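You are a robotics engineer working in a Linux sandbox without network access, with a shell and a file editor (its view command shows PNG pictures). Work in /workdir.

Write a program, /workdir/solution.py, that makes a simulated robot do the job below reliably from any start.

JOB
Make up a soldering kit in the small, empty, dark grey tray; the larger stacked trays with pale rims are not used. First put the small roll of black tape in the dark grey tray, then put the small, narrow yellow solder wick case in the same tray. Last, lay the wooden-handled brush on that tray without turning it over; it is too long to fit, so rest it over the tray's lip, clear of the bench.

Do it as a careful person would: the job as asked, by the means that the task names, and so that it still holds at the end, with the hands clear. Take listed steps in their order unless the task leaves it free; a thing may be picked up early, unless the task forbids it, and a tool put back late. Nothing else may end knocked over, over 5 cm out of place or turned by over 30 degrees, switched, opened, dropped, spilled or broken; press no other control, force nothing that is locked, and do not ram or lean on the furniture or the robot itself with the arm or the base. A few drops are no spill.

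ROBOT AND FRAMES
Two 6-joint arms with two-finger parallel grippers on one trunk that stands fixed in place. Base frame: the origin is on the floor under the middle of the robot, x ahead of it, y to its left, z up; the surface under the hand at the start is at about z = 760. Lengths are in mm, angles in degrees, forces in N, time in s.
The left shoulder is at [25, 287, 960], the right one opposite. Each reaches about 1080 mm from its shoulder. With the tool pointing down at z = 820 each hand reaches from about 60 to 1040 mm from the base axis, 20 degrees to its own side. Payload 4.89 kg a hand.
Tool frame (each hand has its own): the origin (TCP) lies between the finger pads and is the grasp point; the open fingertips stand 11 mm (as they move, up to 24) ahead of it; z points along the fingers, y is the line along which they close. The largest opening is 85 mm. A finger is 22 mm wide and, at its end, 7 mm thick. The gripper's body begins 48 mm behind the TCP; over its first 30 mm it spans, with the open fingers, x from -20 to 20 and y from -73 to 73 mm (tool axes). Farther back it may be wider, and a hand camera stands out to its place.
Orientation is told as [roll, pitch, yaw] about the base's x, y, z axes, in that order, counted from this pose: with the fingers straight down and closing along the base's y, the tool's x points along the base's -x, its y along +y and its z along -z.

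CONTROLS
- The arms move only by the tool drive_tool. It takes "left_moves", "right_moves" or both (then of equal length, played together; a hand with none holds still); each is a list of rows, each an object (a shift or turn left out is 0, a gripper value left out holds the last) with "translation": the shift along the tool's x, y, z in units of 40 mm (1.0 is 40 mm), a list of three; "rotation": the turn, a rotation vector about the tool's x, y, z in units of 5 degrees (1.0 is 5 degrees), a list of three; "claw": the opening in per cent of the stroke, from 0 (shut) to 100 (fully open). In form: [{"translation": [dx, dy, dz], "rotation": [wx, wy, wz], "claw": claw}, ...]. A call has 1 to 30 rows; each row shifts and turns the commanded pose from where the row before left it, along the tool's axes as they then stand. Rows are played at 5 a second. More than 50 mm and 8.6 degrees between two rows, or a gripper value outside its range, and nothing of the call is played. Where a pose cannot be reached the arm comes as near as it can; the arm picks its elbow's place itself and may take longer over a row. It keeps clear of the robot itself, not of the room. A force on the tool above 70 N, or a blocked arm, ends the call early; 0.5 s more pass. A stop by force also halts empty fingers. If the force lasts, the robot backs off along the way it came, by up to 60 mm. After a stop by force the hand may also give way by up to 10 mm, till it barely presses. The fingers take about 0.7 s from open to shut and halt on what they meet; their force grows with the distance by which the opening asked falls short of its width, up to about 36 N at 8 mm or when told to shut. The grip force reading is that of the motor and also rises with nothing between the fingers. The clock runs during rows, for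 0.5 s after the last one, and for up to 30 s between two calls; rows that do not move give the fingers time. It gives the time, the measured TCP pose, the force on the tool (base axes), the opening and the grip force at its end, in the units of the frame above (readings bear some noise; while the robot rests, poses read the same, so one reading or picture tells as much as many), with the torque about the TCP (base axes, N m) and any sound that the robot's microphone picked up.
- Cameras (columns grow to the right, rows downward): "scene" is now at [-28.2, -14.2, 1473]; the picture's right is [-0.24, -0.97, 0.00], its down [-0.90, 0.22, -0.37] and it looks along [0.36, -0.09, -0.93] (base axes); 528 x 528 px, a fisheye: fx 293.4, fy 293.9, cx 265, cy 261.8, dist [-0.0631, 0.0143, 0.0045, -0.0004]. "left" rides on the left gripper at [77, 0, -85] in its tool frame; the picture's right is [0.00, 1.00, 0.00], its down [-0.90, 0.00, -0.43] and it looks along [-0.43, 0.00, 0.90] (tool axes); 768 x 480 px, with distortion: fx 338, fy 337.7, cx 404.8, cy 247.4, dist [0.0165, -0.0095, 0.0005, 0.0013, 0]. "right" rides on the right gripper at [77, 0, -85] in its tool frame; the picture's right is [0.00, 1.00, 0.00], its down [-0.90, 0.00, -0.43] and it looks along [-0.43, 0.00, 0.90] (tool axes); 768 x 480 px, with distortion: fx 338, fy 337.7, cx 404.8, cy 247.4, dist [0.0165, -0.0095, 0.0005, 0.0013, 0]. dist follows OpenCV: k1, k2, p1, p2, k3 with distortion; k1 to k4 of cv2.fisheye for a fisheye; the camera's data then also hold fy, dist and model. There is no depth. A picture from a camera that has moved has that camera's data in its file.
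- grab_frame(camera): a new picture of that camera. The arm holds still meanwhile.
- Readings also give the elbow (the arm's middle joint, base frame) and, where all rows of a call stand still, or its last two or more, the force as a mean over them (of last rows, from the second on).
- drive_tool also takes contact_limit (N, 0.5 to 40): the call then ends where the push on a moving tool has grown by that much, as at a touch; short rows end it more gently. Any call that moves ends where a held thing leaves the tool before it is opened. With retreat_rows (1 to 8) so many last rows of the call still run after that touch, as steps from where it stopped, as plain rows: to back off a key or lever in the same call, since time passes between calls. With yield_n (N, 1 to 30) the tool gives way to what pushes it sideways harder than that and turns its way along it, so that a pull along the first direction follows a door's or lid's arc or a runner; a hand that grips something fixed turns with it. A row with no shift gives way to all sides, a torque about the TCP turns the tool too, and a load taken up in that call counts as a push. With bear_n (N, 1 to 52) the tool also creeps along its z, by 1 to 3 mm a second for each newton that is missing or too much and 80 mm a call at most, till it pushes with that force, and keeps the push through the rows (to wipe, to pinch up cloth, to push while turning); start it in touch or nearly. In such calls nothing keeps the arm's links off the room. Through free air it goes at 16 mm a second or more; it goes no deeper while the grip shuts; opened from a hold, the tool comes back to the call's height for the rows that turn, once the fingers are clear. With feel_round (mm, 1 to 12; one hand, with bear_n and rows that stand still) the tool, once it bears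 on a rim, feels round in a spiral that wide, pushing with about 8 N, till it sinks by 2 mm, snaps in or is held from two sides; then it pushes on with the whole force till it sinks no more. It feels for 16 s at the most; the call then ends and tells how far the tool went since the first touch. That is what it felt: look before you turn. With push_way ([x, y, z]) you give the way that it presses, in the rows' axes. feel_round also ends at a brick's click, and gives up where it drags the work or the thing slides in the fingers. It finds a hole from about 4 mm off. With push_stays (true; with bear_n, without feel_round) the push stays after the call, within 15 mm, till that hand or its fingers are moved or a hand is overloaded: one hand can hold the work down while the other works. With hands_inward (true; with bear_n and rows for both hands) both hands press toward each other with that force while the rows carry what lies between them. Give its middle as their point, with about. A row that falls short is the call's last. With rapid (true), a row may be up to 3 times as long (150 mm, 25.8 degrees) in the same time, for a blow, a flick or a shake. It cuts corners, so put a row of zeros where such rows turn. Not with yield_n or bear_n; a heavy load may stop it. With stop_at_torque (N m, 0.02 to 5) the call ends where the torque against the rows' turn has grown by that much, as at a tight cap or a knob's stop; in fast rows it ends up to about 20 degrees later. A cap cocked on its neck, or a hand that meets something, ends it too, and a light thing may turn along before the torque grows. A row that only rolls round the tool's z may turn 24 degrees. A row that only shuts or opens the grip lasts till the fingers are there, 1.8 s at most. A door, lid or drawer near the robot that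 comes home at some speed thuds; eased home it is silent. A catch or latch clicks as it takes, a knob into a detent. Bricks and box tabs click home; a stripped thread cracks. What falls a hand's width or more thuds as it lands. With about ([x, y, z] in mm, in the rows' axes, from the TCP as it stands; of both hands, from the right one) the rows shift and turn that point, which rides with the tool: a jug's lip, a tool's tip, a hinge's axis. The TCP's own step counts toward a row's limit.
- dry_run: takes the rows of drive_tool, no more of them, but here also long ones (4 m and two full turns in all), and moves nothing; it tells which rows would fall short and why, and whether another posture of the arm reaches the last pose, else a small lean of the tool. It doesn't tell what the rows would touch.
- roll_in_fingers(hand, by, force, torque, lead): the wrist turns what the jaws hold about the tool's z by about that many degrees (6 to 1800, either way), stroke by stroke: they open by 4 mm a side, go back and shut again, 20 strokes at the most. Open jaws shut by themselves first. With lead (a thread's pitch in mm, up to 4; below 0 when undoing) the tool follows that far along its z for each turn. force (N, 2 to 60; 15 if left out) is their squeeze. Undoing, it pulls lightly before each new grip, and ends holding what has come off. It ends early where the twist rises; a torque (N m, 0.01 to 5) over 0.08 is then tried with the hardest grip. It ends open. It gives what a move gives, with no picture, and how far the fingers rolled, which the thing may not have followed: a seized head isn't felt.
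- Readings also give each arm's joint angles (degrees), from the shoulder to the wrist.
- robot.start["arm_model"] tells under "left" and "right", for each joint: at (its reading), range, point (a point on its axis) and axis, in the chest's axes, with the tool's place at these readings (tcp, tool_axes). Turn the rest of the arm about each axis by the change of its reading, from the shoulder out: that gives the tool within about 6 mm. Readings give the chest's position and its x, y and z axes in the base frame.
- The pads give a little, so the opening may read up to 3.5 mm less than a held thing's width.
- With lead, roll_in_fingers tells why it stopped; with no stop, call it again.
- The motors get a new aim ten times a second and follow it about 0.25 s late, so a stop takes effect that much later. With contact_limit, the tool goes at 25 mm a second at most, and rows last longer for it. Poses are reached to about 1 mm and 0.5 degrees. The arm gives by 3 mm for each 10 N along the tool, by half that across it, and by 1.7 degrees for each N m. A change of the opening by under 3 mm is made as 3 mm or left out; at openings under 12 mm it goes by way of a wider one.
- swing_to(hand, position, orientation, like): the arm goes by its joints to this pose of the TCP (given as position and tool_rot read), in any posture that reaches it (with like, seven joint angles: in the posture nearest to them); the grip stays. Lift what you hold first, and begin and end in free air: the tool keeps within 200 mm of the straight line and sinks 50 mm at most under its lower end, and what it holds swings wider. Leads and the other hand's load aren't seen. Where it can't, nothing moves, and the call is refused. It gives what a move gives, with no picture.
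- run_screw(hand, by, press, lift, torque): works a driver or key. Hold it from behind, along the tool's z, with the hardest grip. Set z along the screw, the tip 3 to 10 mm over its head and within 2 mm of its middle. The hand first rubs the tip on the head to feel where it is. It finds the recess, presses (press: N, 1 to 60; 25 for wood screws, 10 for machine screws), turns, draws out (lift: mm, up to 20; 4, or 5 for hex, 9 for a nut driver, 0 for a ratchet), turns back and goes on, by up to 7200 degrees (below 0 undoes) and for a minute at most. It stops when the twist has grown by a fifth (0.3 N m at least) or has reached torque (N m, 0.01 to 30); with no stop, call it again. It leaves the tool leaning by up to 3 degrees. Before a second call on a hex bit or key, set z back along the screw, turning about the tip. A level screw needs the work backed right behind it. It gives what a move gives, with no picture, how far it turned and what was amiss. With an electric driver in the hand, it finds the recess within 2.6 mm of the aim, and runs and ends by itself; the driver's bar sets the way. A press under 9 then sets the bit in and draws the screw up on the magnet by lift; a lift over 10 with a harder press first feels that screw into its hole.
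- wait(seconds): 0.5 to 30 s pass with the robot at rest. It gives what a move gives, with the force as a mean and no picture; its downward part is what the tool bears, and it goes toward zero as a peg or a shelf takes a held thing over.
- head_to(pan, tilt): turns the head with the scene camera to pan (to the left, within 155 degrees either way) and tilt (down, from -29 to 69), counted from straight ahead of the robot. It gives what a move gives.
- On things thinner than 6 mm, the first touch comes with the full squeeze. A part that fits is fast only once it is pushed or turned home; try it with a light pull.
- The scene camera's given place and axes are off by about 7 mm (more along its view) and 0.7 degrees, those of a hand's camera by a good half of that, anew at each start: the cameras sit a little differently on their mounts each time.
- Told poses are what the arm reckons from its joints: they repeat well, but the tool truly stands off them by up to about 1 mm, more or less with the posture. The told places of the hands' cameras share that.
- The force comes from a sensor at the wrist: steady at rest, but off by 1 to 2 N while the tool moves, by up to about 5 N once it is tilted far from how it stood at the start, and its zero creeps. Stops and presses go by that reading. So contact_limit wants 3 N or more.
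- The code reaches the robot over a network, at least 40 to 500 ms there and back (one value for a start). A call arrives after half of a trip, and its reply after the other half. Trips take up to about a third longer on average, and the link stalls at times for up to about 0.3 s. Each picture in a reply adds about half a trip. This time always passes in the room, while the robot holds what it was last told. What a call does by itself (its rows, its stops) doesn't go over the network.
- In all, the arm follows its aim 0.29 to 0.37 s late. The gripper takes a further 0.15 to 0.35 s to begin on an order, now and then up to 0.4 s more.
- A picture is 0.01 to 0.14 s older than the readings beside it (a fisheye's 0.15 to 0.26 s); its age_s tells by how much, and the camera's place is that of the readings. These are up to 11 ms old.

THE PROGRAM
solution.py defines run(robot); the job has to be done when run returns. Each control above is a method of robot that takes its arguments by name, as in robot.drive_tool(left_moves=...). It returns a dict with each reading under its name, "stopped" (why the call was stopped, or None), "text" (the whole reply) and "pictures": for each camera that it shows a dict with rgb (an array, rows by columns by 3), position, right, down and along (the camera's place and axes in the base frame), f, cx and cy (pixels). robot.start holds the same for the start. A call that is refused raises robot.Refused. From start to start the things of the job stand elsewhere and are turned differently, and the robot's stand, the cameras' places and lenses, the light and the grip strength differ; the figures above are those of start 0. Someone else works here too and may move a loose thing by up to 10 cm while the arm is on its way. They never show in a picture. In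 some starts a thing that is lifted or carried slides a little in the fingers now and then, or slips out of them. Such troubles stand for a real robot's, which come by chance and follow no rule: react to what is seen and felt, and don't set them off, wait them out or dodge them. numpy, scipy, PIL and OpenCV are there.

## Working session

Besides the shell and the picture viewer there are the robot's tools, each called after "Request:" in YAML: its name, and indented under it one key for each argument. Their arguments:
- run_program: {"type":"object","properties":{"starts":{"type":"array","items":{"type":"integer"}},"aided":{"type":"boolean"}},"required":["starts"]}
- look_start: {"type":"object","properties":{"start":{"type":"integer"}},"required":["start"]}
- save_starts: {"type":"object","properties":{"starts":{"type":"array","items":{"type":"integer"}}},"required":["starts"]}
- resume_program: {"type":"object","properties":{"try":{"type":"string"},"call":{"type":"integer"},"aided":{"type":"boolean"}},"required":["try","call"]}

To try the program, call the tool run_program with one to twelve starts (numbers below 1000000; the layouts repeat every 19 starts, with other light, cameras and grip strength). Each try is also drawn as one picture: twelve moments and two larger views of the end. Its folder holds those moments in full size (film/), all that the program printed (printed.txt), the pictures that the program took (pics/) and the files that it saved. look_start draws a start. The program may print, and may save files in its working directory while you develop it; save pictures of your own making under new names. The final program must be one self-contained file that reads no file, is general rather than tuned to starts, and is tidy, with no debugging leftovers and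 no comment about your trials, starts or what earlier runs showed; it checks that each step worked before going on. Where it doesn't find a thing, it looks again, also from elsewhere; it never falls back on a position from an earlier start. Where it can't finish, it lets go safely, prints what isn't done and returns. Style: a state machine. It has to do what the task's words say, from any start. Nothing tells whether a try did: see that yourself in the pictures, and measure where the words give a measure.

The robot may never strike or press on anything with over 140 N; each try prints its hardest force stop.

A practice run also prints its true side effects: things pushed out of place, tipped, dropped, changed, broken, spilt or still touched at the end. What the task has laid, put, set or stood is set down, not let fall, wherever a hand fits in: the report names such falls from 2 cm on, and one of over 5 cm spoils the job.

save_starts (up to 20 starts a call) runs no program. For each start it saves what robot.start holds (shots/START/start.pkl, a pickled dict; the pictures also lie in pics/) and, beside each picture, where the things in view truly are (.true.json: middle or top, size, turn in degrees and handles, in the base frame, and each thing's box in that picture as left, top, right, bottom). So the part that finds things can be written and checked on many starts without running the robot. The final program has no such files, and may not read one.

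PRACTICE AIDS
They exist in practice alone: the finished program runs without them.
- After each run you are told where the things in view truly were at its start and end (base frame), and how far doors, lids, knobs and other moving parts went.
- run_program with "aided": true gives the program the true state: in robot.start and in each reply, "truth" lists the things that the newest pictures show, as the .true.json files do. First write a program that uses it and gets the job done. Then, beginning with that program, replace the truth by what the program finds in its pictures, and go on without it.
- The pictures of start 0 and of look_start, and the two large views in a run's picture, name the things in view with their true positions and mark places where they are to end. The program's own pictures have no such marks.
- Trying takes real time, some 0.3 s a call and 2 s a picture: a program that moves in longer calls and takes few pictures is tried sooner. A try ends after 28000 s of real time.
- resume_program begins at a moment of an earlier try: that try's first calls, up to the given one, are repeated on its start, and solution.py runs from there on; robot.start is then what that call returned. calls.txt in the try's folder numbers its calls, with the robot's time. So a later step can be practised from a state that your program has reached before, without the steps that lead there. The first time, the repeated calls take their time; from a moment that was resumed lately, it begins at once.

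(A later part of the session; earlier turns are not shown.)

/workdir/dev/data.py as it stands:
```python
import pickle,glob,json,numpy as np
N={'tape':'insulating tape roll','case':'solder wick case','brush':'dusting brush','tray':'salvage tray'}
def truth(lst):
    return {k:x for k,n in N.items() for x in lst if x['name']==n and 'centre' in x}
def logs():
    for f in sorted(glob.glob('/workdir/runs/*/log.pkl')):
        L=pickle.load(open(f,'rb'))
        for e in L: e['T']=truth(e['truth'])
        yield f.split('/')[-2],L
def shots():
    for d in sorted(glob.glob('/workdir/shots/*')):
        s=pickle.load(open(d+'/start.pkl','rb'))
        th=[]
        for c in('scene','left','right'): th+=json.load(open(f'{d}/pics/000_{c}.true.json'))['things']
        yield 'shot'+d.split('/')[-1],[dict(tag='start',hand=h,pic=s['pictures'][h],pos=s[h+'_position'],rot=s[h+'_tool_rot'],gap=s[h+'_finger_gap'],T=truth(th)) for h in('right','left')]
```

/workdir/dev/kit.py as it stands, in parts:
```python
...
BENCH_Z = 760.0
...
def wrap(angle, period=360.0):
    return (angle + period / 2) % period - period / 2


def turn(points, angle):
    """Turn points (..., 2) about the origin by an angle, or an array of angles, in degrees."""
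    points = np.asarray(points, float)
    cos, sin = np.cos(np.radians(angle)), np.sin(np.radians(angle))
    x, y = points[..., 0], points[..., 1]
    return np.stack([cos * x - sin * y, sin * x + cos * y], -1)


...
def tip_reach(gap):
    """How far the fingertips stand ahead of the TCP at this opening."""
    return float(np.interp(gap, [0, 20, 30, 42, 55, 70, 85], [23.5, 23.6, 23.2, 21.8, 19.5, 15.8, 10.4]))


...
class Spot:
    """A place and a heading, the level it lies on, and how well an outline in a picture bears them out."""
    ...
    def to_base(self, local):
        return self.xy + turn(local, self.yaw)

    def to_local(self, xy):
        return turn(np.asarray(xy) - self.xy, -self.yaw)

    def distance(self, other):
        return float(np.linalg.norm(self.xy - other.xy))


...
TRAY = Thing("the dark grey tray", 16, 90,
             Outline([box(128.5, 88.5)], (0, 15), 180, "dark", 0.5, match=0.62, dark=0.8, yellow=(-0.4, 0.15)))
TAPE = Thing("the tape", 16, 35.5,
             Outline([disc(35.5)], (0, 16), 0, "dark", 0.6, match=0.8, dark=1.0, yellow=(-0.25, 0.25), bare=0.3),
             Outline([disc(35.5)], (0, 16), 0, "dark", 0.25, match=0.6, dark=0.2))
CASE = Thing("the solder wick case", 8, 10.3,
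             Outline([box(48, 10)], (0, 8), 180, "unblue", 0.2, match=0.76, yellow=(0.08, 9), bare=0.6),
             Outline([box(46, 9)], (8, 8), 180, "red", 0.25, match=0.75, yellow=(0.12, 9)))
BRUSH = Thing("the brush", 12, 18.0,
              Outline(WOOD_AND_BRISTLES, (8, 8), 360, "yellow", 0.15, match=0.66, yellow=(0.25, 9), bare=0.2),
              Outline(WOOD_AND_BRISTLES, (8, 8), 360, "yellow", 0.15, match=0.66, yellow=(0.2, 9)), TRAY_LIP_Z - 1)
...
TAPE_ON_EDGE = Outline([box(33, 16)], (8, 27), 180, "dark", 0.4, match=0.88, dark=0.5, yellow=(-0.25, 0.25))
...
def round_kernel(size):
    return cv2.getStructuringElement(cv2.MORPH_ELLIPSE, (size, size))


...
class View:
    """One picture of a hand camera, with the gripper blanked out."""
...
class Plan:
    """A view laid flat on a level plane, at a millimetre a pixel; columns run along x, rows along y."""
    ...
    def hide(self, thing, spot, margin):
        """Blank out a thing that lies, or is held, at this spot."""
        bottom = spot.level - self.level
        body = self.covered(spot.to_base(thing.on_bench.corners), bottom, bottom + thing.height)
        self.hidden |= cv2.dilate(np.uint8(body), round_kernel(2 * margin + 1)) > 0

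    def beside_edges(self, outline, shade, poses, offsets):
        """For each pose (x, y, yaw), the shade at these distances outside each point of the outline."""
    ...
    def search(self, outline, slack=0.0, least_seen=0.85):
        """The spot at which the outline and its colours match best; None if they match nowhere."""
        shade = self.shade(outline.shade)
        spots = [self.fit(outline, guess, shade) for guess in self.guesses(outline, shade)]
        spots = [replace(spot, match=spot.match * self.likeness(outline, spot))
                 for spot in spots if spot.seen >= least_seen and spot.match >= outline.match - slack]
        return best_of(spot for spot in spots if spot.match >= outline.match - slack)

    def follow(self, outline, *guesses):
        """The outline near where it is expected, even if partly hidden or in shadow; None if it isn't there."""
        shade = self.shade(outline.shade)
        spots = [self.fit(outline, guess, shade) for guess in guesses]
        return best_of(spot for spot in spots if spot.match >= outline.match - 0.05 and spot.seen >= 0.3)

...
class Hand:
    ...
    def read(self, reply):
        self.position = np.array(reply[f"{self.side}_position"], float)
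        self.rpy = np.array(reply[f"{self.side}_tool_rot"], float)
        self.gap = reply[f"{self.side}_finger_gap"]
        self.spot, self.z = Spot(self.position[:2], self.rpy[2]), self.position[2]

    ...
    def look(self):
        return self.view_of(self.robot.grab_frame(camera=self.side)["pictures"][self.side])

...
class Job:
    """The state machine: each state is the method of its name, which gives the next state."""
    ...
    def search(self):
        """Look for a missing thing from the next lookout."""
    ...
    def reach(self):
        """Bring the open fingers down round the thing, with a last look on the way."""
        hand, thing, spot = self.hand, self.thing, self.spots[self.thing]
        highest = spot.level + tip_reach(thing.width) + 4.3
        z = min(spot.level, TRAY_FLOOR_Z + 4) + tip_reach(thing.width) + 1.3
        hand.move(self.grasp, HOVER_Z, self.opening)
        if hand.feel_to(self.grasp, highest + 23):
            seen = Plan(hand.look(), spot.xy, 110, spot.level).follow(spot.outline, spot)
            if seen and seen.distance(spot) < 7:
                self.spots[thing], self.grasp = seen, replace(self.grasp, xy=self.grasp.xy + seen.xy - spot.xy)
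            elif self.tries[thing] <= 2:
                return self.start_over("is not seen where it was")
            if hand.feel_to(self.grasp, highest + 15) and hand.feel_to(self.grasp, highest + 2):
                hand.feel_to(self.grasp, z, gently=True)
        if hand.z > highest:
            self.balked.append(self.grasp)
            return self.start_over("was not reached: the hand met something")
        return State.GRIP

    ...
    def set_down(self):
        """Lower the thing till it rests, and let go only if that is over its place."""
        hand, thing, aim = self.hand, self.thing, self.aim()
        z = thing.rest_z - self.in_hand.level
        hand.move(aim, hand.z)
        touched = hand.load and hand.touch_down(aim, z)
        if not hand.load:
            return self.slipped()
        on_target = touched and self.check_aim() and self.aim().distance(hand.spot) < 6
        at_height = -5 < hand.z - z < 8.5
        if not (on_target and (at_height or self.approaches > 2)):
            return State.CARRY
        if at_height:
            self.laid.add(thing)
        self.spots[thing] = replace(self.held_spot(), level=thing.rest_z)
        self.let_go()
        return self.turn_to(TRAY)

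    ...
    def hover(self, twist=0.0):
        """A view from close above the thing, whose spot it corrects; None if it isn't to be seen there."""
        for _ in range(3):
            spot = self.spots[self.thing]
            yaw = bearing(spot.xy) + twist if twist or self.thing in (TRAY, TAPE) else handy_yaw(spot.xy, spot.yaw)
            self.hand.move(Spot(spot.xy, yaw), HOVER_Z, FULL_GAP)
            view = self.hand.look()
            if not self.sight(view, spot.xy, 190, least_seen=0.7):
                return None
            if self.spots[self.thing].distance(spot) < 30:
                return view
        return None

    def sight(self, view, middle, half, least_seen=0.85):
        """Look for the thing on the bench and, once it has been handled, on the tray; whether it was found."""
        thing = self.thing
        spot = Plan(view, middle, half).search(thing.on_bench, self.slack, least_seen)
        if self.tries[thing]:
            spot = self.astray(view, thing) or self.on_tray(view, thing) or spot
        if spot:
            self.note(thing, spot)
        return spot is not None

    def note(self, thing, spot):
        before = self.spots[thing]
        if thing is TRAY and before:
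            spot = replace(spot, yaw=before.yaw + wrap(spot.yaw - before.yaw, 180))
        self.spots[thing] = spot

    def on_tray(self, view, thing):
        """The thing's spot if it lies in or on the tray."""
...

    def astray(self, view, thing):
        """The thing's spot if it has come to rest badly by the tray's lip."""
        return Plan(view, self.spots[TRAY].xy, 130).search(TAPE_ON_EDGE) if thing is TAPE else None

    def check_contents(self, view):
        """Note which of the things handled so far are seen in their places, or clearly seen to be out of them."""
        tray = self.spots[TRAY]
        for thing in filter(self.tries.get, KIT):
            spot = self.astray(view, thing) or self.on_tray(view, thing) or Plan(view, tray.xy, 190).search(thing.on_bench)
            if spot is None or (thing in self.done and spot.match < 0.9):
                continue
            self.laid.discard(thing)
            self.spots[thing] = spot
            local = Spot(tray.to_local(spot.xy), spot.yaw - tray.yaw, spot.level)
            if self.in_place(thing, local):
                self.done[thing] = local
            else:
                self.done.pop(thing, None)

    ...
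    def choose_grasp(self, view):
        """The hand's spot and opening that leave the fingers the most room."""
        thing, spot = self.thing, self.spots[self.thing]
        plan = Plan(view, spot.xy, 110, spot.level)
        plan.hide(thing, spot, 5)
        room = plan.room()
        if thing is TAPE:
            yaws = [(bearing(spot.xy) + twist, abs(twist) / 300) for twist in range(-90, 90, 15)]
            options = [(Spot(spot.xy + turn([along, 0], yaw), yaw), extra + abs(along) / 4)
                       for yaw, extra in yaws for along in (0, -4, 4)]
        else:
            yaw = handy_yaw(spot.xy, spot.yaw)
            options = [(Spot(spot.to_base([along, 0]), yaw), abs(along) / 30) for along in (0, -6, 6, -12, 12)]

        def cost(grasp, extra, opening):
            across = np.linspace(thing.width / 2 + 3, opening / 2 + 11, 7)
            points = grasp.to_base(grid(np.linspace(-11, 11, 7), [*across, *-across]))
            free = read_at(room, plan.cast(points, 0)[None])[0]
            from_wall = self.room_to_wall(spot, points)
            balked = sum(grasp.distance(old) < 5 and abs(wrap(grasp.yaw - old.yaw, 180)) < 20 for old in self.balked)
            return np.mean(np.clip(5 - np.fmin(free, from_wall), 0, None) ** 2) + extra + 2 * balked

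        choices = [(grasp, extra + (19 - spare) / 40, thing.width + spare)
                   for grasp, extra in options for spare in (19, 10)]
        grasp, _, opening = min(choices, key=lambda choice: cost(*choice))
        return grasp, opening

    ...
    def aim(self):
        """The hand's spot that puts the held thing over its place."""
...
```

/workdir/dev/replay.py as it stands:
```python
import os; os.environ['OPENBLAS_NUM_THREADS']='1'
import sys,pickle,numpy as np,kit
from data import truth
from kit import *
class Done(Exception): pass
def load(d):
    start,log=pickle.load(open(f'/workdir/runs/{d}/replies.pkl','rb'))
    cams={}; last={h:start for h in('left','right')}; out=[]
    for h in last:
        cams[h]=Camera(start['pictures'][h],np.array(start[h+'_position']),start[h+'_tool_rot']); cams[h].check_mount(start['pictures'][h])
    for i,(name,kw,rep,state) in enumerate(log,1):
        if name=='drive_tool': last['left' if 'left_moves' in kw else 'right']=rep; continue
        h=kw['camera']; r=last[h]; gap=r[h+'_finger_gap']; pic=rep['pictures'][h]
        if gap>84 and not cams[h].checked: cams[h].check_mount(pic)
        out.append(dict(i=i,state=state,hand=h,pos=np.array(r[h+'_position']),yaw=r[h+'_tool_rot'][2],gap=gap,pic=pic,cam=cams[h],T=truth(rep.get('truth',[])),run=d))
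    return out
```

```bash
cd /workdir/dev && python - <<'E'
s=open('kit.py').read()
def rep(a,b,n=1):
    global s
    assert s.count(a)==n,(a,s.count(a))
    s=s.replace(a,b)
rep('''        self.hidden |= cv2.dilate(np.uint8(body), round_kernel(2 * margin + 1)) > 0
''','''        self.hidden |= cv2.dilate(np.uint8(body), round_kernel(2 * margin + 1)) > 0
        self.log[self.hidden] = 0
''')
rep('''        spot = Plan(view, middle, half).search(thing.on_bench, self.slack, least_seen)
        if self.tries[thing]:
            spot = self.astray(view, thing) or self.on_tray(view, thing) or spot
        if spot:
            self.note(thing, spot)
        return spot is not None
''','''        spot = self.find(view, thing, middle, half, least_seen)
        if spot:
            self.note(thing, spot)
        return spot is not None

    def find(self, view, thing, middle, half, least_seen=0.85):
        """The thing's spot on the bench or, once it has been handled, on the tray."""
        tray = self.spots[TRAY]
        if self.tries[thing]:
            on_edge = Plan(view, tray.xy, 130).search(TAPE_ON_EDGE) if thing is TAPE else None
            spot = on_edge or self.on_tray(view, thing)
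            if spot:
                return spot
        return self.plan_for(view, thing, middle, half).search(thing.on_bench, self.slack, least_seen)

    def plan_for(self, view, thing, middle, half, level=BENCH_Z):
        """A plan in which the tray doesn't run into a small thing that lies beside it."""
        plan = Plan(view, middle, half, level)
        if thing in (TAPE, CASE) and level == BENCH_Z:
            plan.hide(TRAY, self.spots[TRAY], 3)
        return plan
''')
rep('''        """Look for the thing on the bench and, once it has been handled, on the tray; whether it was found."""
        thing = self.thing
''','''        """Look for the thing at hand, and note its spot; whether it was found."""
        thing = self.thing
''')
rep('''    def astray(self, view, thing):
        """The thing's spot if it has come to rest badly by the tray's lip."""
        return Plan(view, self.spots[TRAY].xy, 130).search(TAPE_ON_EDGE) if thing is TAPE else None

''','')
rep('''            spot = self.astray(view, thing) or self.on_tray(view, thing) or Plan(view, tray.xy, 190).search(thing.on_bench)
''','''            spot = self.find(view, thing, tray.xy, 190)
''')
rep('''            seen = Plan(hand.look(), spot.xy, 110, spot.level).follow(spot.outline, spot)
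''','''            seen = self.plan_for(hand.look(), thing, spot.xy, 110, spot.level).follow(spot.outline, spot)
''')
rep("highest = spot.level + tip_reach(thing.width) + 4.3","highest = spot.level + tip_reach(thing.width) + thing.height / 2 + 0.3")
rep("self.aim().distance(hand.spot) < 6","self.aim().distance(hand.spot) < 3 + 3 * self.approaches")
rep('''            options = [(Spot(spot.to_base([along, 0]), yaw), abs(along) / 30) for along in (0, -6, 6, -12, 12)]
''','''            farthest = 18 if thing is CASE else 42
            options = [(Spot(spot.to_base([along, 0]), yaw), abs(along) / 30 + (along / 25) ** 2)
                       for along in range(-farthest, farthest + 1, 6)]
''')
rep("across = np.linspace(thing.width / 2 + 3, opening / 2 + 11, 7)","across = np.linspace(thing.width / 2 + 3, opening / 2 + 14, 8)")
rep("+ extra + 2 * balked","+ extra + 5 * balked")
rep('''        choices = [(grasp, extra + (19 - spare) / 40, thing.width + spare)
                   for grasp, extra in options for spare in (19, 10)]''','''        choices = [(grasp, extra + tightness, thing.width + spare)
                   for grasp, extra in options for spare, tightness in ((19, 0.0), (10, 0.25), (6, 1.5))]''')
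open('kit.py','w').write(s)
E
cat > ev8.py <<'E'
# find() of the case/tape in hover views of the logged runs, against the truth
from replay import *
import glob
class R: pass
for d in sys.argv[1:]:
    for p in load(d):
        T=p['T']
        if 'tray' not in T or abs(p['pos'][2]-940)>5 or p['gap']<84: continue
        j=Job.__new__(Job); j.slack=0; j.tries=Counter({TAPE:1,CASE:1,BRUSH:1}); j.spots={TRAY:Spot(np.array(T['tray']['centre'][:2]),T['tray']['yaw'])}
        for k,th in (('tape',TAPE),('case',CASE)):
            if k not in T: continue
            c=np.array(T[k]['centre'])
            L=j.spots[TRAY].to_local(c[:2])
            if np.linalg.norm(c[:2]-p['pos'][:2])>40 or np.linalg.norm(L)>130: continue
            s=j.find(View(p['cam'],p['pic'],p['gap']),th,c[:2],190,.7)
            print(d,p['i'],k,L.round(),T[k]['tilt'],s and f"m{s.match:.2f} seen{s.seen:.2f} e{np.linalg.norm(s.xy-c[:2]):.1f} lvl{s.level} {'EDGE' if s.outline is TAPE_ON_EDGE else ''}")
E
python ev8.py 007_start50 007_start53 007_start55 006_start53 | awk '!/\[ *2[3-7]\. +(1[89]|2[0-3])\.\]/'
```

```text
007_start50 23 tape [ 22. -15.] 90 m1.00 seen1.00 e1.1 lvl760.0 EDGE
007_start50 31 tape [26.  4.] 180 m1.00 seen1.00 e2.5 lvl764.0 
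007_start50 33 tape [26.  4.] 180 m1.00 seen1.00 e2.3 lvl764.0 
007_start50 69 case [  8. -61.] 0 m0.95 seen0.90 e2.2 lvl760.0 
007_start50 78 case [  8. -61.] 0 m0.92 seen0.87 e2.4 lvl760.0 
007_start50 84 case [  8. -61.] 0 m0.92 seen0.87 e2.1 lvl760.0 
007_start50 107 case [  8. -61.] 0 m0.86 seen0.87 e1.3 lvl760.0 
007_start50 111 case [  8. -61.] 0 m0.87 seen0.87 e1.5 lvl760.0 
007_start50 127 case [  8. -61.] 0 None
007_start53 25 tape [-24. -95.] 180 m0.95 seen1.00 e1.6 lvl760.0 
007_start53 61 case [ 30. -15.] 90 m1.00 seen1.00 e1.6 lvl764.0 
007_start53 75 case [ 36. -22.] 180 m1.00 seen0.85 e1.3 lvl764.0 
007_start53 101 case [ 36. -22.] 180 m1.00 seen1.00 e1.7 lvl764.0 
007_start53 151 case [ 35. -24.] 180 m1.00 seen1.00 e1.6 lvl764.0 
007_start53 168 case [ 35. -24.] 180 m1.00 seen0.88 e1.8 lvl764.0 
007_start53 180 case [ 35. -24.] 180 m1.00 seen0.92 e1.8 lvl764.0 
007_start53 188 case [ 35. -24.] 180 m1.00 seen0.88 e1.6 lvl764.0 
007_start53 193 case [ 35. -24.] 180 m1.00 seen1.00 e2.0 lvl764.0 
007_start53 197 case [ 35. -24.] 180 m1.00 seen1.00 e1.7 lvl764.0 
007_start53 202 case [ 35. -24.] 180 m1.00 seen0.88 e1.8 lvl764.0 
007_start55 23 tape [ 27. -61.] 31 m0.98 seen0.72 e0.3 lvl760.0 
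007_start55 30 tape [ 27. -61.] 31 m0.97 seen0.72 e0.4 lvl760.0 
007_start55 88 tape [ 27. -61.] 30 m0.97 seen0.73 e1.2 lvl760.0 
007_start55 92 tape [ 27. -61.] 30 m0.97 seen0.73 e1.2 lvl760.0 
007_start55 96 tape [ 27. -61.] 30 m0.97 seen0.73 e1.2 lvl760.0 
007_start55 153 case [-22. -65.] 0 m1.00 seen0.73 e2.0 lvl760.0 
007_start55 157 case [-22. -65.] 0 m0.97 seen0.87 e2.1 lvl760.0 
007_start55 171 case [ 18. -69.] 180 m1.00 seen1.00 e2.5 lvl760.0 
007_start55 191 case [-28.  16.] 180 m1.00 seen1.00 e1.9 lvl764.0 
007_start55 217 case [-28.  16.] 180 None
007_start55 228 tape [23. 24.] 0 m0.79 seen1.00 e7.8 lvl764.0 
007_start55 228 case [-28.  16.] 180 None
007_start55 230 tape [23. 24.] 0 m0.78 seen0.95 e7.8 lvl764.0 
007_start55 239 tape [23. 24.] 0 m0.80 seen1.00 e7.8 lvl764.0 
007_start55 239 case [-28.  16.] 180 None
007_start55 241 tape [23. 24.] 0 m0.74 seen0.95 e7.8 lvl764.0 
007_start55 250 tape [23. 24.] 0 m0.77 seen1.00 e7.6 lvl764.0 
007_start55 250 case [-28.  16.] 180 None
007_start55 252 tape [23. 24.] 0 m0.70 seen0.95 e7.8 lvl764.0 
007_start55 261 tape [23. 24.] 0 m0.80 seen1.00 e7.8 lvl764.0 
007_start55 261 case [-28.  16.] 180 None
007_start55 263 tape [23. 24.] 0 m0.78 seen0.94 e7.6 lvl764.0 
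007_start55 272 tape [23. 24.] 0 m0.78 seen1.00 e7.8 lvl764.0 
007_start55 272 case [-28.  16.] 180 None
007_start55 274 tape [23. 24.] 0 m0.77 seen0.92 e7.0 lvl764.0 
007_start55 283 tape [23. 24.] 0 m0.79 seen1.00 e7.7 lvl764.0 
007_start55 283 case [-28.  16.] 180 None
006_start53 23 tape [-24. -60.] 32 None
006_start53 30 tape [-24. -60.] 32 m0.96 seen0.70 e0.5 lvl760.0 
006_start53 42 tape [-29. -54.] 90 m0.98 seen1.00 e2.3 lvl760.0 EDGE
```

```bash
cd /workdir/dev && sed -i 's/190, least_seen=0.7)/190, least_seen=0.6)/' kit.py && cat kit.py tail.py > ../solution.py && cat > judge.py <<'E'
import sys,glob,pickle,numpy as np
from data import truth
from kit import turn,wrap
for d in sorted(glob.glob(f'/workdir/runs/{sys.argv[1]}_*'),key=lambda d:int(d.split('start')[1])):
    start,log=pickle.load(open(d+'/replies.pkl','rb'))
    T={}
    for name,kw,rep,state in log: T.update(truth(rep.get('truth',[])))
    tr=T['tray']; out=[]
    for k in('tape','case','brush'):
        t=T[k]; out.append(f"{k} {turn(np.subtract(t['centre'][:2],tr['centre'][:2]),-tr['yaw']).round().astype(int).tolist()} z{t['centre'][2]:.0f} y{wrap(t['yaw']-tr['yaw'],180):.0f} t{t['tilt']}")
    print(d.split('/')[-1],len(log),' | '.join(out))
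E
```

```text
(no output)
```

Request:
run_program:
  starts: [57,58,59,60,61,62,63,64,65,66,67,68]
  aided: true

```text
start 57: the program ran to its end; ended at 191 s after 75 calls; force stops 0; side effects: none; picture: runs/008_start57/film.png
truly, at the start (base frame, mm): insulating tape roll middle [611.0, -197.0, 768.0], turned -156.0 degrees; salvage tray top [505.0, -97.0, 764.0], turned -114.0 degrees; solder wick case middle [529.0, -350.0, 764.0], turned -68.0 degrees; dusting brush middle [529.0, 337.0, 766.0], turned 47.0 degrees; salvage tray middle [505.0, -97.0, 768.0], turned -114.0 degrees; foam-lined tray middle [730.0, -498.0, 766.0], turned 97.0 degrees; foam-lined tray middle [753.0, -496.0, 778.0], turned 94.0 degrees; flux carton middle [676.0, 185.0, 782.0], turned 82.0 degrees; mini computer middle [510.0, -632.0, 779.0], turned 90.0 degrees; rosin lid middle [663.0, -122.0, 803.0], turned 90.0 degrees; gel pen middle [807.0, 201.0, 815.0], turned 84.0 degrees; ballpoint pen middle [819.0, 207.0, 827.0], turned 89.0 degrees; rosin pot middle [663.0, -122.0, 779.0], turned 90.0 degrees; coin buzzer middle [678.0, -137.0, 762.0], turned 90.0 degrees; glue carton middle [685.0, 293.0, 781.0], turned 85.0 degrees; pen cup middle [801.0, 214.0, 790.0], turned 90.0 degrees
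truly, at the end (base frame, mm): insulating tape roll middle [497.0, -66.0, 772.0], turned -163.0 degrees; salvage tray top [505.0, -97.0, 764.0], turned -114.0 degrees; solder wick case middle [481.0, -114.0, 768.0], turned 66.0 degrees; dusting brush middle [523.0, -104.0, 781.0], turned 66.0 degrees; salvage tray middle [505.0, -97.0, 768.0], turned -114.0 degrees; video cord middle [400.0, -717.0, 850.0]; mini computer middle [510.0, -632.0, 779.0], turned 90.0 degrees; monitor middle [485.0, -840.0, 974.0], turned 90.0 degrees
truly, parts that move: multimeter dial turns from 0 (shut) to 180 (open) degrees: 0 at the start, 0 to 0 on the way, 0 at the end; parts box lid turns from 0 (shut) to 175 (open) degrees: -0 at the start, -0 to -0 on the way, -0 at the end
the tape: in place
the solder wick case: in place
the brush: in place

start 58: the program ran to its end; ended at 160 s after 75 calls; force stops 0; side effects: none; picture: runs/008_start58/film.png
truly, at the start (base frame, mm): insulating tape roll middle [417.0, -286.0, 768.0], turned -167.0 degrees; salvage tray top [395.0, -18.0, 764.0], turned -6.0 degrees; solder wick case middle [374.0, -162.0, 764.0], turned 111.0 degrees; dusting brush middle [461.0, 189.0, 766.0], turned -152.0 degrees; salvage tray middle [395.0, -18.0, 768.0], turned -6.0 degrees; flux carton middle [626.0, 235.0, 782.0], turned 82.0 degrees; mini computer middle [460.0, -582.0, 779.0], turned 90.0 degrees; foam-lined tray middle [680.0, -448.0, 766.0], turned 97.0 degrees; rosin lid middle [613.0, -72.0, 803.0], turned 90.0 degrees; foam-lined tray middle [703.0, -446.0, 778.0], turned 94.0 degrees; gel pen middle [757.0, 251.0, 815.0], turned 84.0 degrees; ballpoint pen middle [769.0, 257.0, 827.0], turned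 89.0 degrees; rosin pot middle [613.0, -72.0, 779.0], turned 90.0 degrees; coin buzzer middle [628.0, -87.0, 762.0], turned 90.0 degrees; glue carton middle [635.0, 343.0, 781.0], turned 85.0 degrees; pen cup middle [751.0, 264.0, 790.0], turned 90.0 degrees
truly, at the end (base frame, mm): insulating tape roll middle [368.0, -34.0, 772.0], turned 131.0 degrees; salvage tray top [395.0, -18.0, 764.0], turned -6.0 degrees; solder wick case middle [423.0, -37.0, 768.0], turned 174.0 degrees; dusting brush middle [393.0, 3.0, 781.0], turned 174.0 degrees; salvage tray middle [395.0, -18.0, 768.0], turned -6.0 degrees; video cord middle [350.0, -667.0, 850.0]; monitor middle [435.0, -790.0, 974.0], turned 90.0 degrees; mini computer middle [460.0, -582.0, 779.0], turned 90.0 degrees; multimeter dial middle [665.0, 525.0, 926.0], turned to 0.0 degrees (shut 0.0, open 180.0); multimeter middle [661.0, 526.0, 908.0], turned 89.0 degrees
truly, parts that move: multimeter dial turns from 0 (shut) to 180 (open) degrees: 0 at the start, 0 to 0 on the way, 0 at the end
the tape: in place
the solder wick case: in place
the brush: in place

start 59: the program ran to its end; ended at 180 s after 84 calls; force stops 0; side effects: none; picture: runs/008_start59/film.png
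truly, at the start (base frame, mm): insulating tape roll middle [397.0, -403.0, 768.0], turned 64.0 degrees; salvage tray top [430.0, -30.0, 764.0], turned -174.0 degrees; solder wick case middle [514.0, -250.0, 764.0], turned 19.0 degrees; dusting brush middle [465.0, 204.0, 766.0], turned 49.0 degrees; salvage tray middle [430.0, -30.0, 768.0], turned -174.0 degrees; foam-lined tray middle [680.0, -448.0, 766.0], turned 97.0 degrees; foam-lined tray middle [703.0, -446.0, 778.0], turned 94.0 degrees; rosin lid middle [613.0, -72.0, 803.0], turned 90.0 degrees; flux carton middle [626.0, 235.0, 782.0], turned 82.0 degrees; mini computer middle [460.0, -582.0, 779.0], turned 90.0 degrees; rosin pot middle [613.0, -72.0, 779.0], turned 90.0 degrees; coin buzzer middle [628.0, -87.0, 762.0], turned 90.0 degrees; gel pen middle [757.0, 251.0, 815.0], turned 84.0 degrees; ballpoint pen middle [769.0, 257.0, 827.0], turned 89.0 degrees; mouse cord middle [841.0, -452.0, 762.0]; pen cup middle [751.0, 264.0, 790.0], turned 90.0 degrees
truly, at the end (base frame, mm): insulating tape roll middle [454.0, -9.0, 772.0], turned 25.0 degrees; salvage tray top [430.0, -30.0, 764.0], turned -174.0 degrees; solder wick case middle [402.0, -17.0, 768.0], turned 6.0 degrees; dusting brush middle [431.0, -49.0, 781.0], turned 5.0 degrees; salvage tray middle [430.0, -30.0, 768.0], turned -174.0 degrees; video cord middle [350.0, -667.0, 850.0]; monitor middle [435.0, -790.0, 974.0], turned 90.0 degrees; mini computer middle [460.0, -582.0, 779.0], turned 90.0 degrees; multimeter dial middle [665.0, 525.0, 926.0], turned to 0.0 degrees (shut 0.0, open 180.0); multimeter middle [661.0, 526.0, 908.0], turned 89.0 degrees
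truly, parts that move: multimeter dial turns from 0 (shut) to 180 (open) degrees: 0 at the start, 0 to 0 on the way, 0 at the end; parts box lid turns from 0 (shut) to 175 (open) degrees: -0 at the start, -0 to -0 on the way, -0 at the end
the solder wick case is not seen where it was; looking again
the tape: in place
the solder wick case: in place
the brush: in place

start 60: the program ran to its end; ended at 168 s after 74 calls; force stops 0; side effects: none; picture: runs/008_start60/film.png
truly, at the start (base frame, mm): insulating tape roll middle [461.0, -475.0, 768.0], turned -64.0 degrees; salvage tray top [528.0, -91.0, 764.0], turned 65.0 degrees; solder wick case middle [460.0, -315.0, 764.0], turned -114.0 degrees; dusting brush middle [458.0, 85.0, 766.0], turned 143.0 degrees; salvage tray middle [528.0, -91.0, 768.0], turned 65.0 degrees; mini computer middle [510.0, -632.0, 779.0], turned 90.0 degrees; rosin lid middle [663.0, -122.0, 803.0], turned 90.0 degrees; flux carton middle [676.0, 185.0, 782.0], turned 82.0 degrees; video cord middle [400.0, -717.0, 850.0]; rosin pot middle [663.0, -122.0, 779.0], turned 90.0 degrees; foam-lined tray middle [730.0, -498.0, 766.0], turned 97.0 degrees; foam-lined tray middle [753.0, -496.0, 778.0], turned 94.0 degrees; coin buzzer middle [678.0, -137.0, 762.0], turned 90.0 degrees; gel pen middle [807.0, 201.0, 815.0], turned 84.0 degrees; ballpoint pen middle [819.0, 207.0, 827.0], turned 89.0 degrees; glue carton middle [685.0, 293.0, 781.0], turned 85.0 degrees
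truly, at the end (base frame, mm): insulating tape roll middle [522.0, -60.0, 772.0], turned -44.0 degrees; salvage tray top [528.0, -91.0, 764.0], turned 65.0 degrees; solder wick case middle [503.0, -108.0, 768.0], turned 64.0 degrees; dusting brush middle [547.0, -99.0, 781.0], turned -116.0 degrees; salvage tray middle [528.0, -91.0, 768.0], turned 65.0 degrees; video cord middle [400.0, -717.0, 850.0]; mini computer middle [510.0, -632.0, 779.0], turned 90.0 degrees; monitor middle [485.0, -840.0, 974.0], turned 90.0 degrees
truly, parts that move: multimeter dial turns from 0 (shut) to 180 (open) degrees: 0 at the start, 0 to 0 on the way, 0 at the end
the tape: in place
the solder wick case: in place
the brush: in place

start 61: the program ran to its end; ended at 205 s after 84 calls; force stops 0; side effects: none; picture: runs/008_start61/film.png
truly, at the start (base frame, mm): insulating tape roll middle [413.0, -426.0, 768.0], turned 150.0 degrees; salvage tray top [550.0, 6.0, 764.0], turned 135.0 degrees; solder wick case middle [430.0, -333.0, 764.0], turned -166.0 degrees; dusting brush middle [523.0, 411.0, 766.0], turned 92.0 degrees; salvage tray middle [550.0, 6.0, 768.0], turned 135.0 degrees; multimeter dial middle [715.0, 425.0, 926.0], turned to 0.0 degrees (shut 0.0, open 180.0); multimeter middle [711.0, 426.0, 908.0], turned 89.0 degrees; glue carton middle [685.0, 243.0, 781.0], turned 85.0 degrees; black test lead middle [792.0, 339.0, 832.0]; rosin lid middle [663.0, -172.0, 803.0], turned 90.0 degrees; flux carton middle [676.0, 135.0, 782.0], turned 82.0 degrees; red test lead middle [834.0, 266.0, 821.0]; parts cabinet middle [713.0, 456.0, 827.0], turned 89.0 degrees; soldering tip cleaner middle [759.0, 350.0, 788.0], turned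 72.0 degrees; rosin pot middle [663.0, -172.0, 779.0], turned 90.0 degrees; ballpoint pen middle [819.0, 157.0, 827.0], turned 89.0 degrees
truly, at the end (base frame, mm): insulating tape roll middle [516.0, 7.0, 772.0], turned -135.0 degrees; salvage tray top [550.0, 6.0, 764.0], turned 135.0 degrees; solder wick case middle [559.0, -26.0, 768.0], turned 134.0 degrees; dusting brush middle [563.0, 21.0, 781.0], turned -45.0 degrees; salvage tray middle [550.0, 6.0, 768.0], turned 135.0 degrees; video cord middle [400.0, -767.0, 850.0]; mini computer middle [510.0, -682.0, 779.0], turned 90.0 degrees
truly, parts that move: multimeter dial turns from 0 (shut) to 180 (open) degrees: 0 at the start, 0 to 0 on the way, 0 at the end
the solder wick case is not seen where it was; looking again
the tape: in place
the solder wick case: in place
the brush: in place

start 62: the program ran to its end; ended at 184 s after 75 calls; force stops 0; side effects: none; picture: runs/008_start62/film.png
truly, at the start (base frame, mm): insulating tape roll middle [596.0, -296.0, 768.0], turned 68.0 degrees; salvage tray top [582.0, 10.0, 764.0], turned -44.0 degrees; solder wick case middle [663.0, -218.0, 764.0], turned 49.0 degrees; dusting brush middle [532.0, 208.0, 766.0], turned -59.0 degrees; salvage tray middle [582.0, 10.0, 768.0], turned -44.0 degrees; rosin lid middle [713.0, -122.0, 803.0], turned 90.0 degrees; foam-lined tray middle [803.0, -496.0, 778.0], turned 94.0 degrees; foam-lined tray middle [780.0, -498.0, 766.0], turned 97.0 degrees; flux carton middle [726.0, 185.0, 782.0], turned 82.0 degrees; glue carton middle [735.0, 293.0, 781.0], turned 85.0 degrees; rosin pot middle [713.0, -122.0, 779.0], turned 90.0 degrees; coin buzzer middle [728.0, -137.0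, 762.0], turned 90.0 degrees; multimeter dial middle [765.0, 476.0, 926.0], turned to 0.0 degrees (shut 0.0, open 180.0); multimeter middle [761.0, 476.0, 908.0], turned 89.0 degrees; gel pen middle [857.0, 201.0, 815.0], turned 84.0 degrees; ballpoint pen middle [869.0, 207.0, 827.0], turned 89.0 degrees
truly, at the end (base frame, mm): insulating tape roll middle [551.0, 14.0, 772.0], turned 141.0 degrees; salvage tray top [582.0, 10.0, 764.0], turned -44.0 degrees; solder wick case middle [593.0, -23.0, 768.0], turned -44.0 degrees; dusting brush middle [594.0, 25.0, 781.0], turned -44.0 degrees; salvage tray middle [582.0, 10.0, 768.0], turned -44.0 degrees; video cord middle [450.0, -717.0, 850.0]; monitor middle [535.0, -840.0, 974.0], turned 90.0 degrees; mini computer middle [560.0, -632.0, 779.0], turned 90.0 degrees
truly, parts that move: multimeter dial turns from 0 (shut) to 180 (open) degrees: 0 at the start, 0 to 0 on the way, 0 at the end; parts box lid turns from 0 (shut) to 175 (open) degrees: -0 at the start, -0 to -0 on the way, -0 at the end
the tape: in place
the solder wick case: in place
the brush: in place

start 63: the program ran to its end; ended at 153 s after 74 calls; force stops 0; side effects: none; picture: runs/008_start63/film.png
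truly, at the start (base frame, mm): insulating tape roll middle [525.0, -298.0, 768.0], turned -112.0 degrees; salvage tray top [450.0, -123.0, 764.0], turned -154.0 degrees; solder wick case middle [556.0, -194.0, 764.0], turned -87.0 degrees; dusting brush middle [513.0, 44.0, 766.0], turned 55.0 degrees; salvage tray middle [450.0, -123.0, 768.0], turned -154.0 degrees; foam-lined tray middle [703.0, -496.0, 778.0], turned 94.0 degrees; foam-lined tray middle [680.0, -498.0, 766.0], turned 97.0 degrees; flux carton middle [626.0, 185.0, 782.0], turned 82.0 degrees; mini computer middle [460.0, -632.0, 779.0], turned 90.0 degrees; rosin lid middle [613.0, -122.0, 803.0], turned 90.0 degrees; mouse cord middle [841.0, -502.0, 762.0]; keyboard cord middle [724.0, -689.0, 765.0]; rosin pot middle [613.0, -122.0, 779.0], turned 90.0 degrees; gel pen middle [757.0, 201.0, 815.0], turned 84.0 degrees; ballpoint pen middle [769.0, 207.0, 827.0], turned 89.0 degrees; pen cup middle [751.0, 214.0, 790.0], turned 90.0 degrees
truly, at the end (base frame, mm): insulating tape roll middle [464.0, -95.0, 772.0], turned -146.0 degrees; salvage tray top [450.0, -123.0, 764.0], turned -154.0 degrees; solder wick case middle [418.0, -120.0, 768.0], turned 25.0 degrees; dusting brush middle [457.0, -141.0, 781.0], turned 26.0 degrees; salvage tray middle [450.0, -123.0, 768.0], turned -154.0 degrees; video cord middle [350.0, -717.0, 850.0]; mini computer middle [460.0, -632.0, 779.0], turned 90.0 degrees; monitor middle [435.0, -840.0, 974.0], turned 90.0 degrees; multimeter dial middle [665.0, 476.0, 926.0], turned to 0.0 degrees (shut 0.0, open 180.0); multimeter middle [661.0, 476.0, 908.0], turned 89.0 degrees
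truly, parts that move: multimeter dial turns from 0 (shut) to 180 (open) degrees: 0 at the start, 0 to 0 on the way, 0 at the end; parts box lid turns from 0 (shut) to 175 (open) degrees: -0 at the start, -0 to -0 on the way, -0 at the end
the tape: in place
the solder wick case: in place
the brush: in place

start 64: the program ran to its end; ended at 167 s after 76 calls; force stops 0; side effects: none; picture: runs/008_start64/film.png
truly, at the start (base frame, mm): insulating tape roll middle [495.0, -497.0, 768.0], turned -32.0 degrees; salvage tray top [546.0, -289.0, 764.0], turned 140.0 degrees; solder wick case middle [612.0, -112.0, 764.0], turned 87.0 degrees; dusting brush middle [576.0, 380.0, 766.0], turned 115.0 degrees; salvage tray middle [546.0, -289.0, 768.0], turned 140.0 degrees; flux carton middle [676.0, 135.0, 782.0], turned 82.0 degrees; gel pen middle [807.0, 151.0, 815.0], turned 84.0 degrees; ballpoint pen middle [819.0, 157.0, 827.0], turned 89.0 degrees; mini computer middle [510.0, -682.0, 779.0], turned 90.0 degrees; pen cup middle [801.0, 164.0, 790.0], turned 90.0 degrees; rosin lid middle [663.0, -172.0, 803.0], turned 90.0 degrees; glue carton middle [685.0, 243.0, 781.0], turned 85.0 degrees; rosin pot middle [663.0, -172.0, 779.0], turned 90.0 degrees; foam-lined tray middle [730.0, -548.0, 766.0], turned 97.0 degrees; foam-lined tray middle [753.0, -546.0, 778.0], turned 94.0 degrees; coin buzzer middle [678.0, -187.0, 762.0], turned 90.0 degrees
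truly, at the end (base frame, mm): insulating tape roll middle [515.0, -287.0, 772.0], turned 63.0 degrees; salvage tray top [546.0, -289.0, 764.0], turned 140.0 degrees; solder wick case middle [559.0, -319.0, 768.0], turned 140.0 degrees; dusting brush middle [558.0, -273.0, 781.0], turned -40.0 degrees; salvage tray middle [546.0, -289.0, 768.0], turned 140.0 degrees; video cord middle [400.0, -767.0, 850.0]; mini computer middle [510.0, -682.0, 779.0], turned 90.0 degrees
truly, parts that move: multimeter dial turns from 0 (shut) to 180 (open) degrees: 0 at the start, 0 to 0 on the way, 0 at the end; parts box lid turns from 0 (shut) to 175 (open) degrees: -0 at the start, -0 to -0 on the way, -0 at the end
the tape: in place
the solder wick case: in place
the brush: in place

start 65: the program ran to its end; ended at 203 s after 100 calls; force stops 0; side effects: none; picture: runs/008_start65/film.png
truly, at the start (base frame, mm): insulating tape roll middle [556.0, -188.0, 768.0], turned 121.0 degrees; salvage tray top [416.0, -80.0, 764.0], turned 101.0 degrees; solder wick case middle [633.0, -62.0, 764.0], turned -17.0 degrees; dusting brush middle [518.0, 275.0, 766.0], turned 49.0 degrees; salvage tray middle [416.0, -80.0, 768.0], turned 101.0 degrees; foam-lined tray middle [753.0, -496.0, 778.0], turned 94.0 degrees; foam-lined tray middle [730.0, -498.0, 766.0], turned 97.0 degrees; flux carton middle [676.0, 185.0, 782.0], turned 82.0 degrees; glue carton middle [685.0, 293.0, 781.0], turned 85.0 degrees; gel pen middle [807.0, 201.0, 815.0], turned 84.0 degrees; ballpoint pen middle [819.0, 207.0, 827.0], turned 89.0 degrees; mini computer middle [510.0, -632.0, 779.0], turned 90.0 degrees; mouse cord middle [891.0, -502.0, 762.0];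 pen cup middle [801.0, 214.0, 790.0], turned 90.0 degrees; multimeter dial middle [715.0, 475.0, 926.0], turned to 0.0 degrees (shut 0.0, open 180.0); multimeter middle [711.0, 476.0, 908.0], turned 89.0 degrees
truly, at the end (base frame, mm): insulating tape roll middle [393.0, -58.0, 772.0], turned 150.0 degrees; salvage tray top [416.0, -80.0, 764.0], turned 101.0 degrees; solder wick case middle [405.0, -111.0, 768.0], turned -79.0 degrees; dusting brush middle [435.0, -76.0, 781.0], turned -79.0 degrees; salvage tray middle [416.0, -80.0, 768.0], turned 101.0 degrees; video cord middle [400.0, -717.0, 850.0]; mini computer middle [510.0, -632.0, 779.0], turned 90.0 degrees; monitor middle [485.0, -840.0, 974.0], turned 90.0 degrees
truly, parts that move: multimeter dial turns from 0 (shut) to 180 (open) degrees: 0 at the start, 0 to 0 on the way, 0 at the end; parts box lid turns from 0 (shut) to 175 (open) degrees: -0 at the start, -0 to -0 on the way, -0 at the end
the brush slipped out of the fingers; looking again
the brush is not seen where it was; looking again
the tape: in place
the solder wick case: in place
the brush: in place

start 66: the program ran to its end; ended at 179 s after 85 calls; force stops 0; side effects: none; picture: runs/008_start66/film.png
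truly, at the start (base frame, mm): insulating tape roll middle [435.0, 8.0, 768.0], turned -69.0 degrees; salvage tray top [625.0, 63.0, 764.0], turned 18.0 degrees; solder wick case middle [580.0, -293.0, 764.0], turned -179.0 degrees; dusting brush middle [497.0, 297.0, 766.0], turned 98.0 degrees; salvage tray middle [625.0, 63.0, 768.0], turned 18.0 degrees; foam-lined tray middle [753.0, -446.0, 778.0], turned 94.0 degrees; foam-lined tray middle [730.0, -448.0, 766.0], turned 97.0 degrees; rosin lid middle [663.0, -72.0, 803.0], turned 90.0 degrees; flux carton middle [676.0, 235.0, 782.0], turned 82.0 degrees; coin buzzer middle [678.0, -87.0, 762.0], turned 90.0 degrees; rosin pot middle [663.0, -72.0, 779.0], turned 90.0 degrees; glue carton middle [685.0, 343.0, 781.0], turned 85.0 degrees; gasket box middle [935.0, -253.0, 773.0], turned 107.0 degrees; mouse cord middle [891.0, -452.0, 762.0]; gel pen middle [807.0, 251.0, 815.0], turned 84.0 degrees; multimeter dial middle [715.0, 526.0, 926.0], turned to 0.0 degrees (shut 0.0, open 180.0)
truly, at the end (base frame, mm): insulating tape roll middle [643.0, 90.0, 772.0], turned -142.0 degrees; salvage tray top [625.0, 63.0, 764.0], turned 18.0 degrees; solder wick case middle [596.0, 71.0, 768.0], turned -163.0 degrees; dusting brush middle [629.0, 46.0, 781.0], turned 18.0 degrees; salvage tray middle [625.0, 63.0, 768.0], turned 18.0 degrees; video cord middle [400.0, -667.0, 850.0]; monitor middle [485.0, -790.0, 974.0], turned 90.0 degrees; mini computer middle [510.0, -582.0, 779.0], turned 90.0 degrees
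truly, parts that move: multimeter dial turns from 0 (shut) to 180 (open) degrees: 0 at the start, 0 to 0 on the way, 0 at the end; parts box lid turns from 0 (shut) to 175 (open) degrees: -0 at the start, -0 to -0 on the way, -0 at the end
the brush is not seen where it was; looking again
the tape: in place
the solder wick case: in place
the brush: in place

start 67: the program ran to its end; ended at 155 s after 74 calls; force stops 0; side effects: none; picture: runs/008_start67/film.png
truly, at the start (base frame, mm): insulating tape roll middle [510.0, -501.0, 768.0], turned -177.0 degrees; salvage tray top [439.0, -286.0, 764.0], turned -120.0 degrees; solder wick case middle [577.0, -276.0, 764.0], turned 146.0 degrees; dusting brush middle [616.0, 17.0, 766.0], turned -19.0 degrees; salvage tray middle [439.0, -286.0, 768.0], turned -120.0 degrees; rosin lid middle [663.0, -172.0, 803.0], turned 90.0 degrees; rosin pot middle [663.0, -172.0, 779.0], turned 90.0 degrees; flux carton middle [676.0, 135.0, 782.0], turned 82.0 degrees; mini computer middle [510.0, -682.0, 779.0], turned 90.0 degrees; video cord middle [400.0, -767.0, 850.0]; gel pen middle [807.0, 151.0, 815.0], turned 84.0 degrees; ballpoint pen middle [819.0, 157.0, 827.0], turned 89.0 degrees; pen cup middle [801.0, 164.0, 790.0], turned 90.0 degrees; glue carton middle [685.0, 243.0, 781.0], turned 85.0 degrees; foam-lined tray middle [730.0, -548.0, 766.0], turned 97.0 degrees; marker cap middle [945.0, -45.0, 879.0], turned 90.0 degrees
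truly, at the end (base frame, mm): insulating tape roll middle [436.0, -255.0, 772.0], turned -179.0 degrees; salvage tray top [439.0, -286.0, 764.0], turned -120.0 degrees; solder wick case middle [411.0, -303.0, 768.0], turned 59.0 degrees; dusting brush middle [456.0, -297.0, 781.0], turned 60.0 degrees; salvage tray middle [439.0, -286.0, 768.0], turned -120.0 degrees; video cord middle [400.0, -767.0, 850.0]; mini computer middle [510.0, -682.0, 779.0], turned 90.0 degrees
truly, parts that move: multimeter dial turns from 0 (shut) to 180 (open) degrees: 0 at the start, 0 to 0 on the way, 0 at the end; parts box lid turns from 0 (shut) to 175 (open) degrees: -0 at the start, -0 to -0 on the way, -0 at the end
the tape: in place
the solder wick case: in place
the brush: in place

start 68: the program ran to its end; ended at 184 s after 83 calls; force stops 0; side effects: none; picture: runs/008_start68/film.png
truly, at the start (base frame, mm): insulating tape roll middle [605.0, -237.0, 768.0], turned 112.0 degrees; salvage tray top [485.0, -172.0, 764.0], turned 39.0 degrees; solder wick case middle [618.0, -143.0, 764.0], turned 98.0 degrees; dusting brush middle [397.0, 112.0, 766.0], turned -96.0 degrees; salvage tray middle [485.0, -172.0, 768.0], turned 39.0 degrees; flux carton middle [676.0, 135.0, 782.0], turned 82.0 degrees; glue carton middle [685.0, 243.0, 781.0], turned 85.0 degrees; gel pen middle [807.0, 151.0, 815.0], turned 84.0 degrees; ballpoint pen middle [819.0, 157.0, 827.0], turned 89.0 degrees; pen cup middle [801.0, 164.0, 790.0], turned 90.0 degrees; red test lead middle [834.0, 266.0, 821.0]; foam-lined tray middle [753.0, -546.0, 778.0], turned 94.0 degrees; multimeter dial middle [715.0, 426.0, 926.0], turned to 0.0 degrees (shut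 0.0, open 180.0); foam-lined tray middle [730.0, -548.0, 766.0], turned 97.0 degrees; black test lead middle [792.0, 340.0, 832.0]; multimeter middle [711.0, 426.0, 908.0], turned 89.0 degrees
truly, at the end (base frame, mm): insulating tape roll middle [492.0, -142.0, 772.0], turned 82.0 degrees; salvage tray top [485.0, -172.0, 764.0], turned 39.0 degrees; solder wick case middle [454.0, -176.0, 768.0], turned -141.0 degrees; dusting brush middle [496.0, -187.0, 781.0], turned 39.0 degrees; salvage tray middle [485.0, -172.0, 768.0], turned 39.0 degrees; video cord middle [400.0, -767.0, 850.0]; mini computer middle [510.0, -682.0, 779.0], turned 90.0 degrees
truly, parts that move: multimeter dial turns from 0 (shut) to 180 (open) degrees: 0 at the start, 0 to 0 on the way, 0 at the end; parts box lid turns from 0 (shut) to 175 (open) degrees: -0 at the start, -0 to -0 on the way, -0 at the end
the brush is not seen where it was; looking again
the tape: in place
the solder wick case: in place
the brush: in place
```

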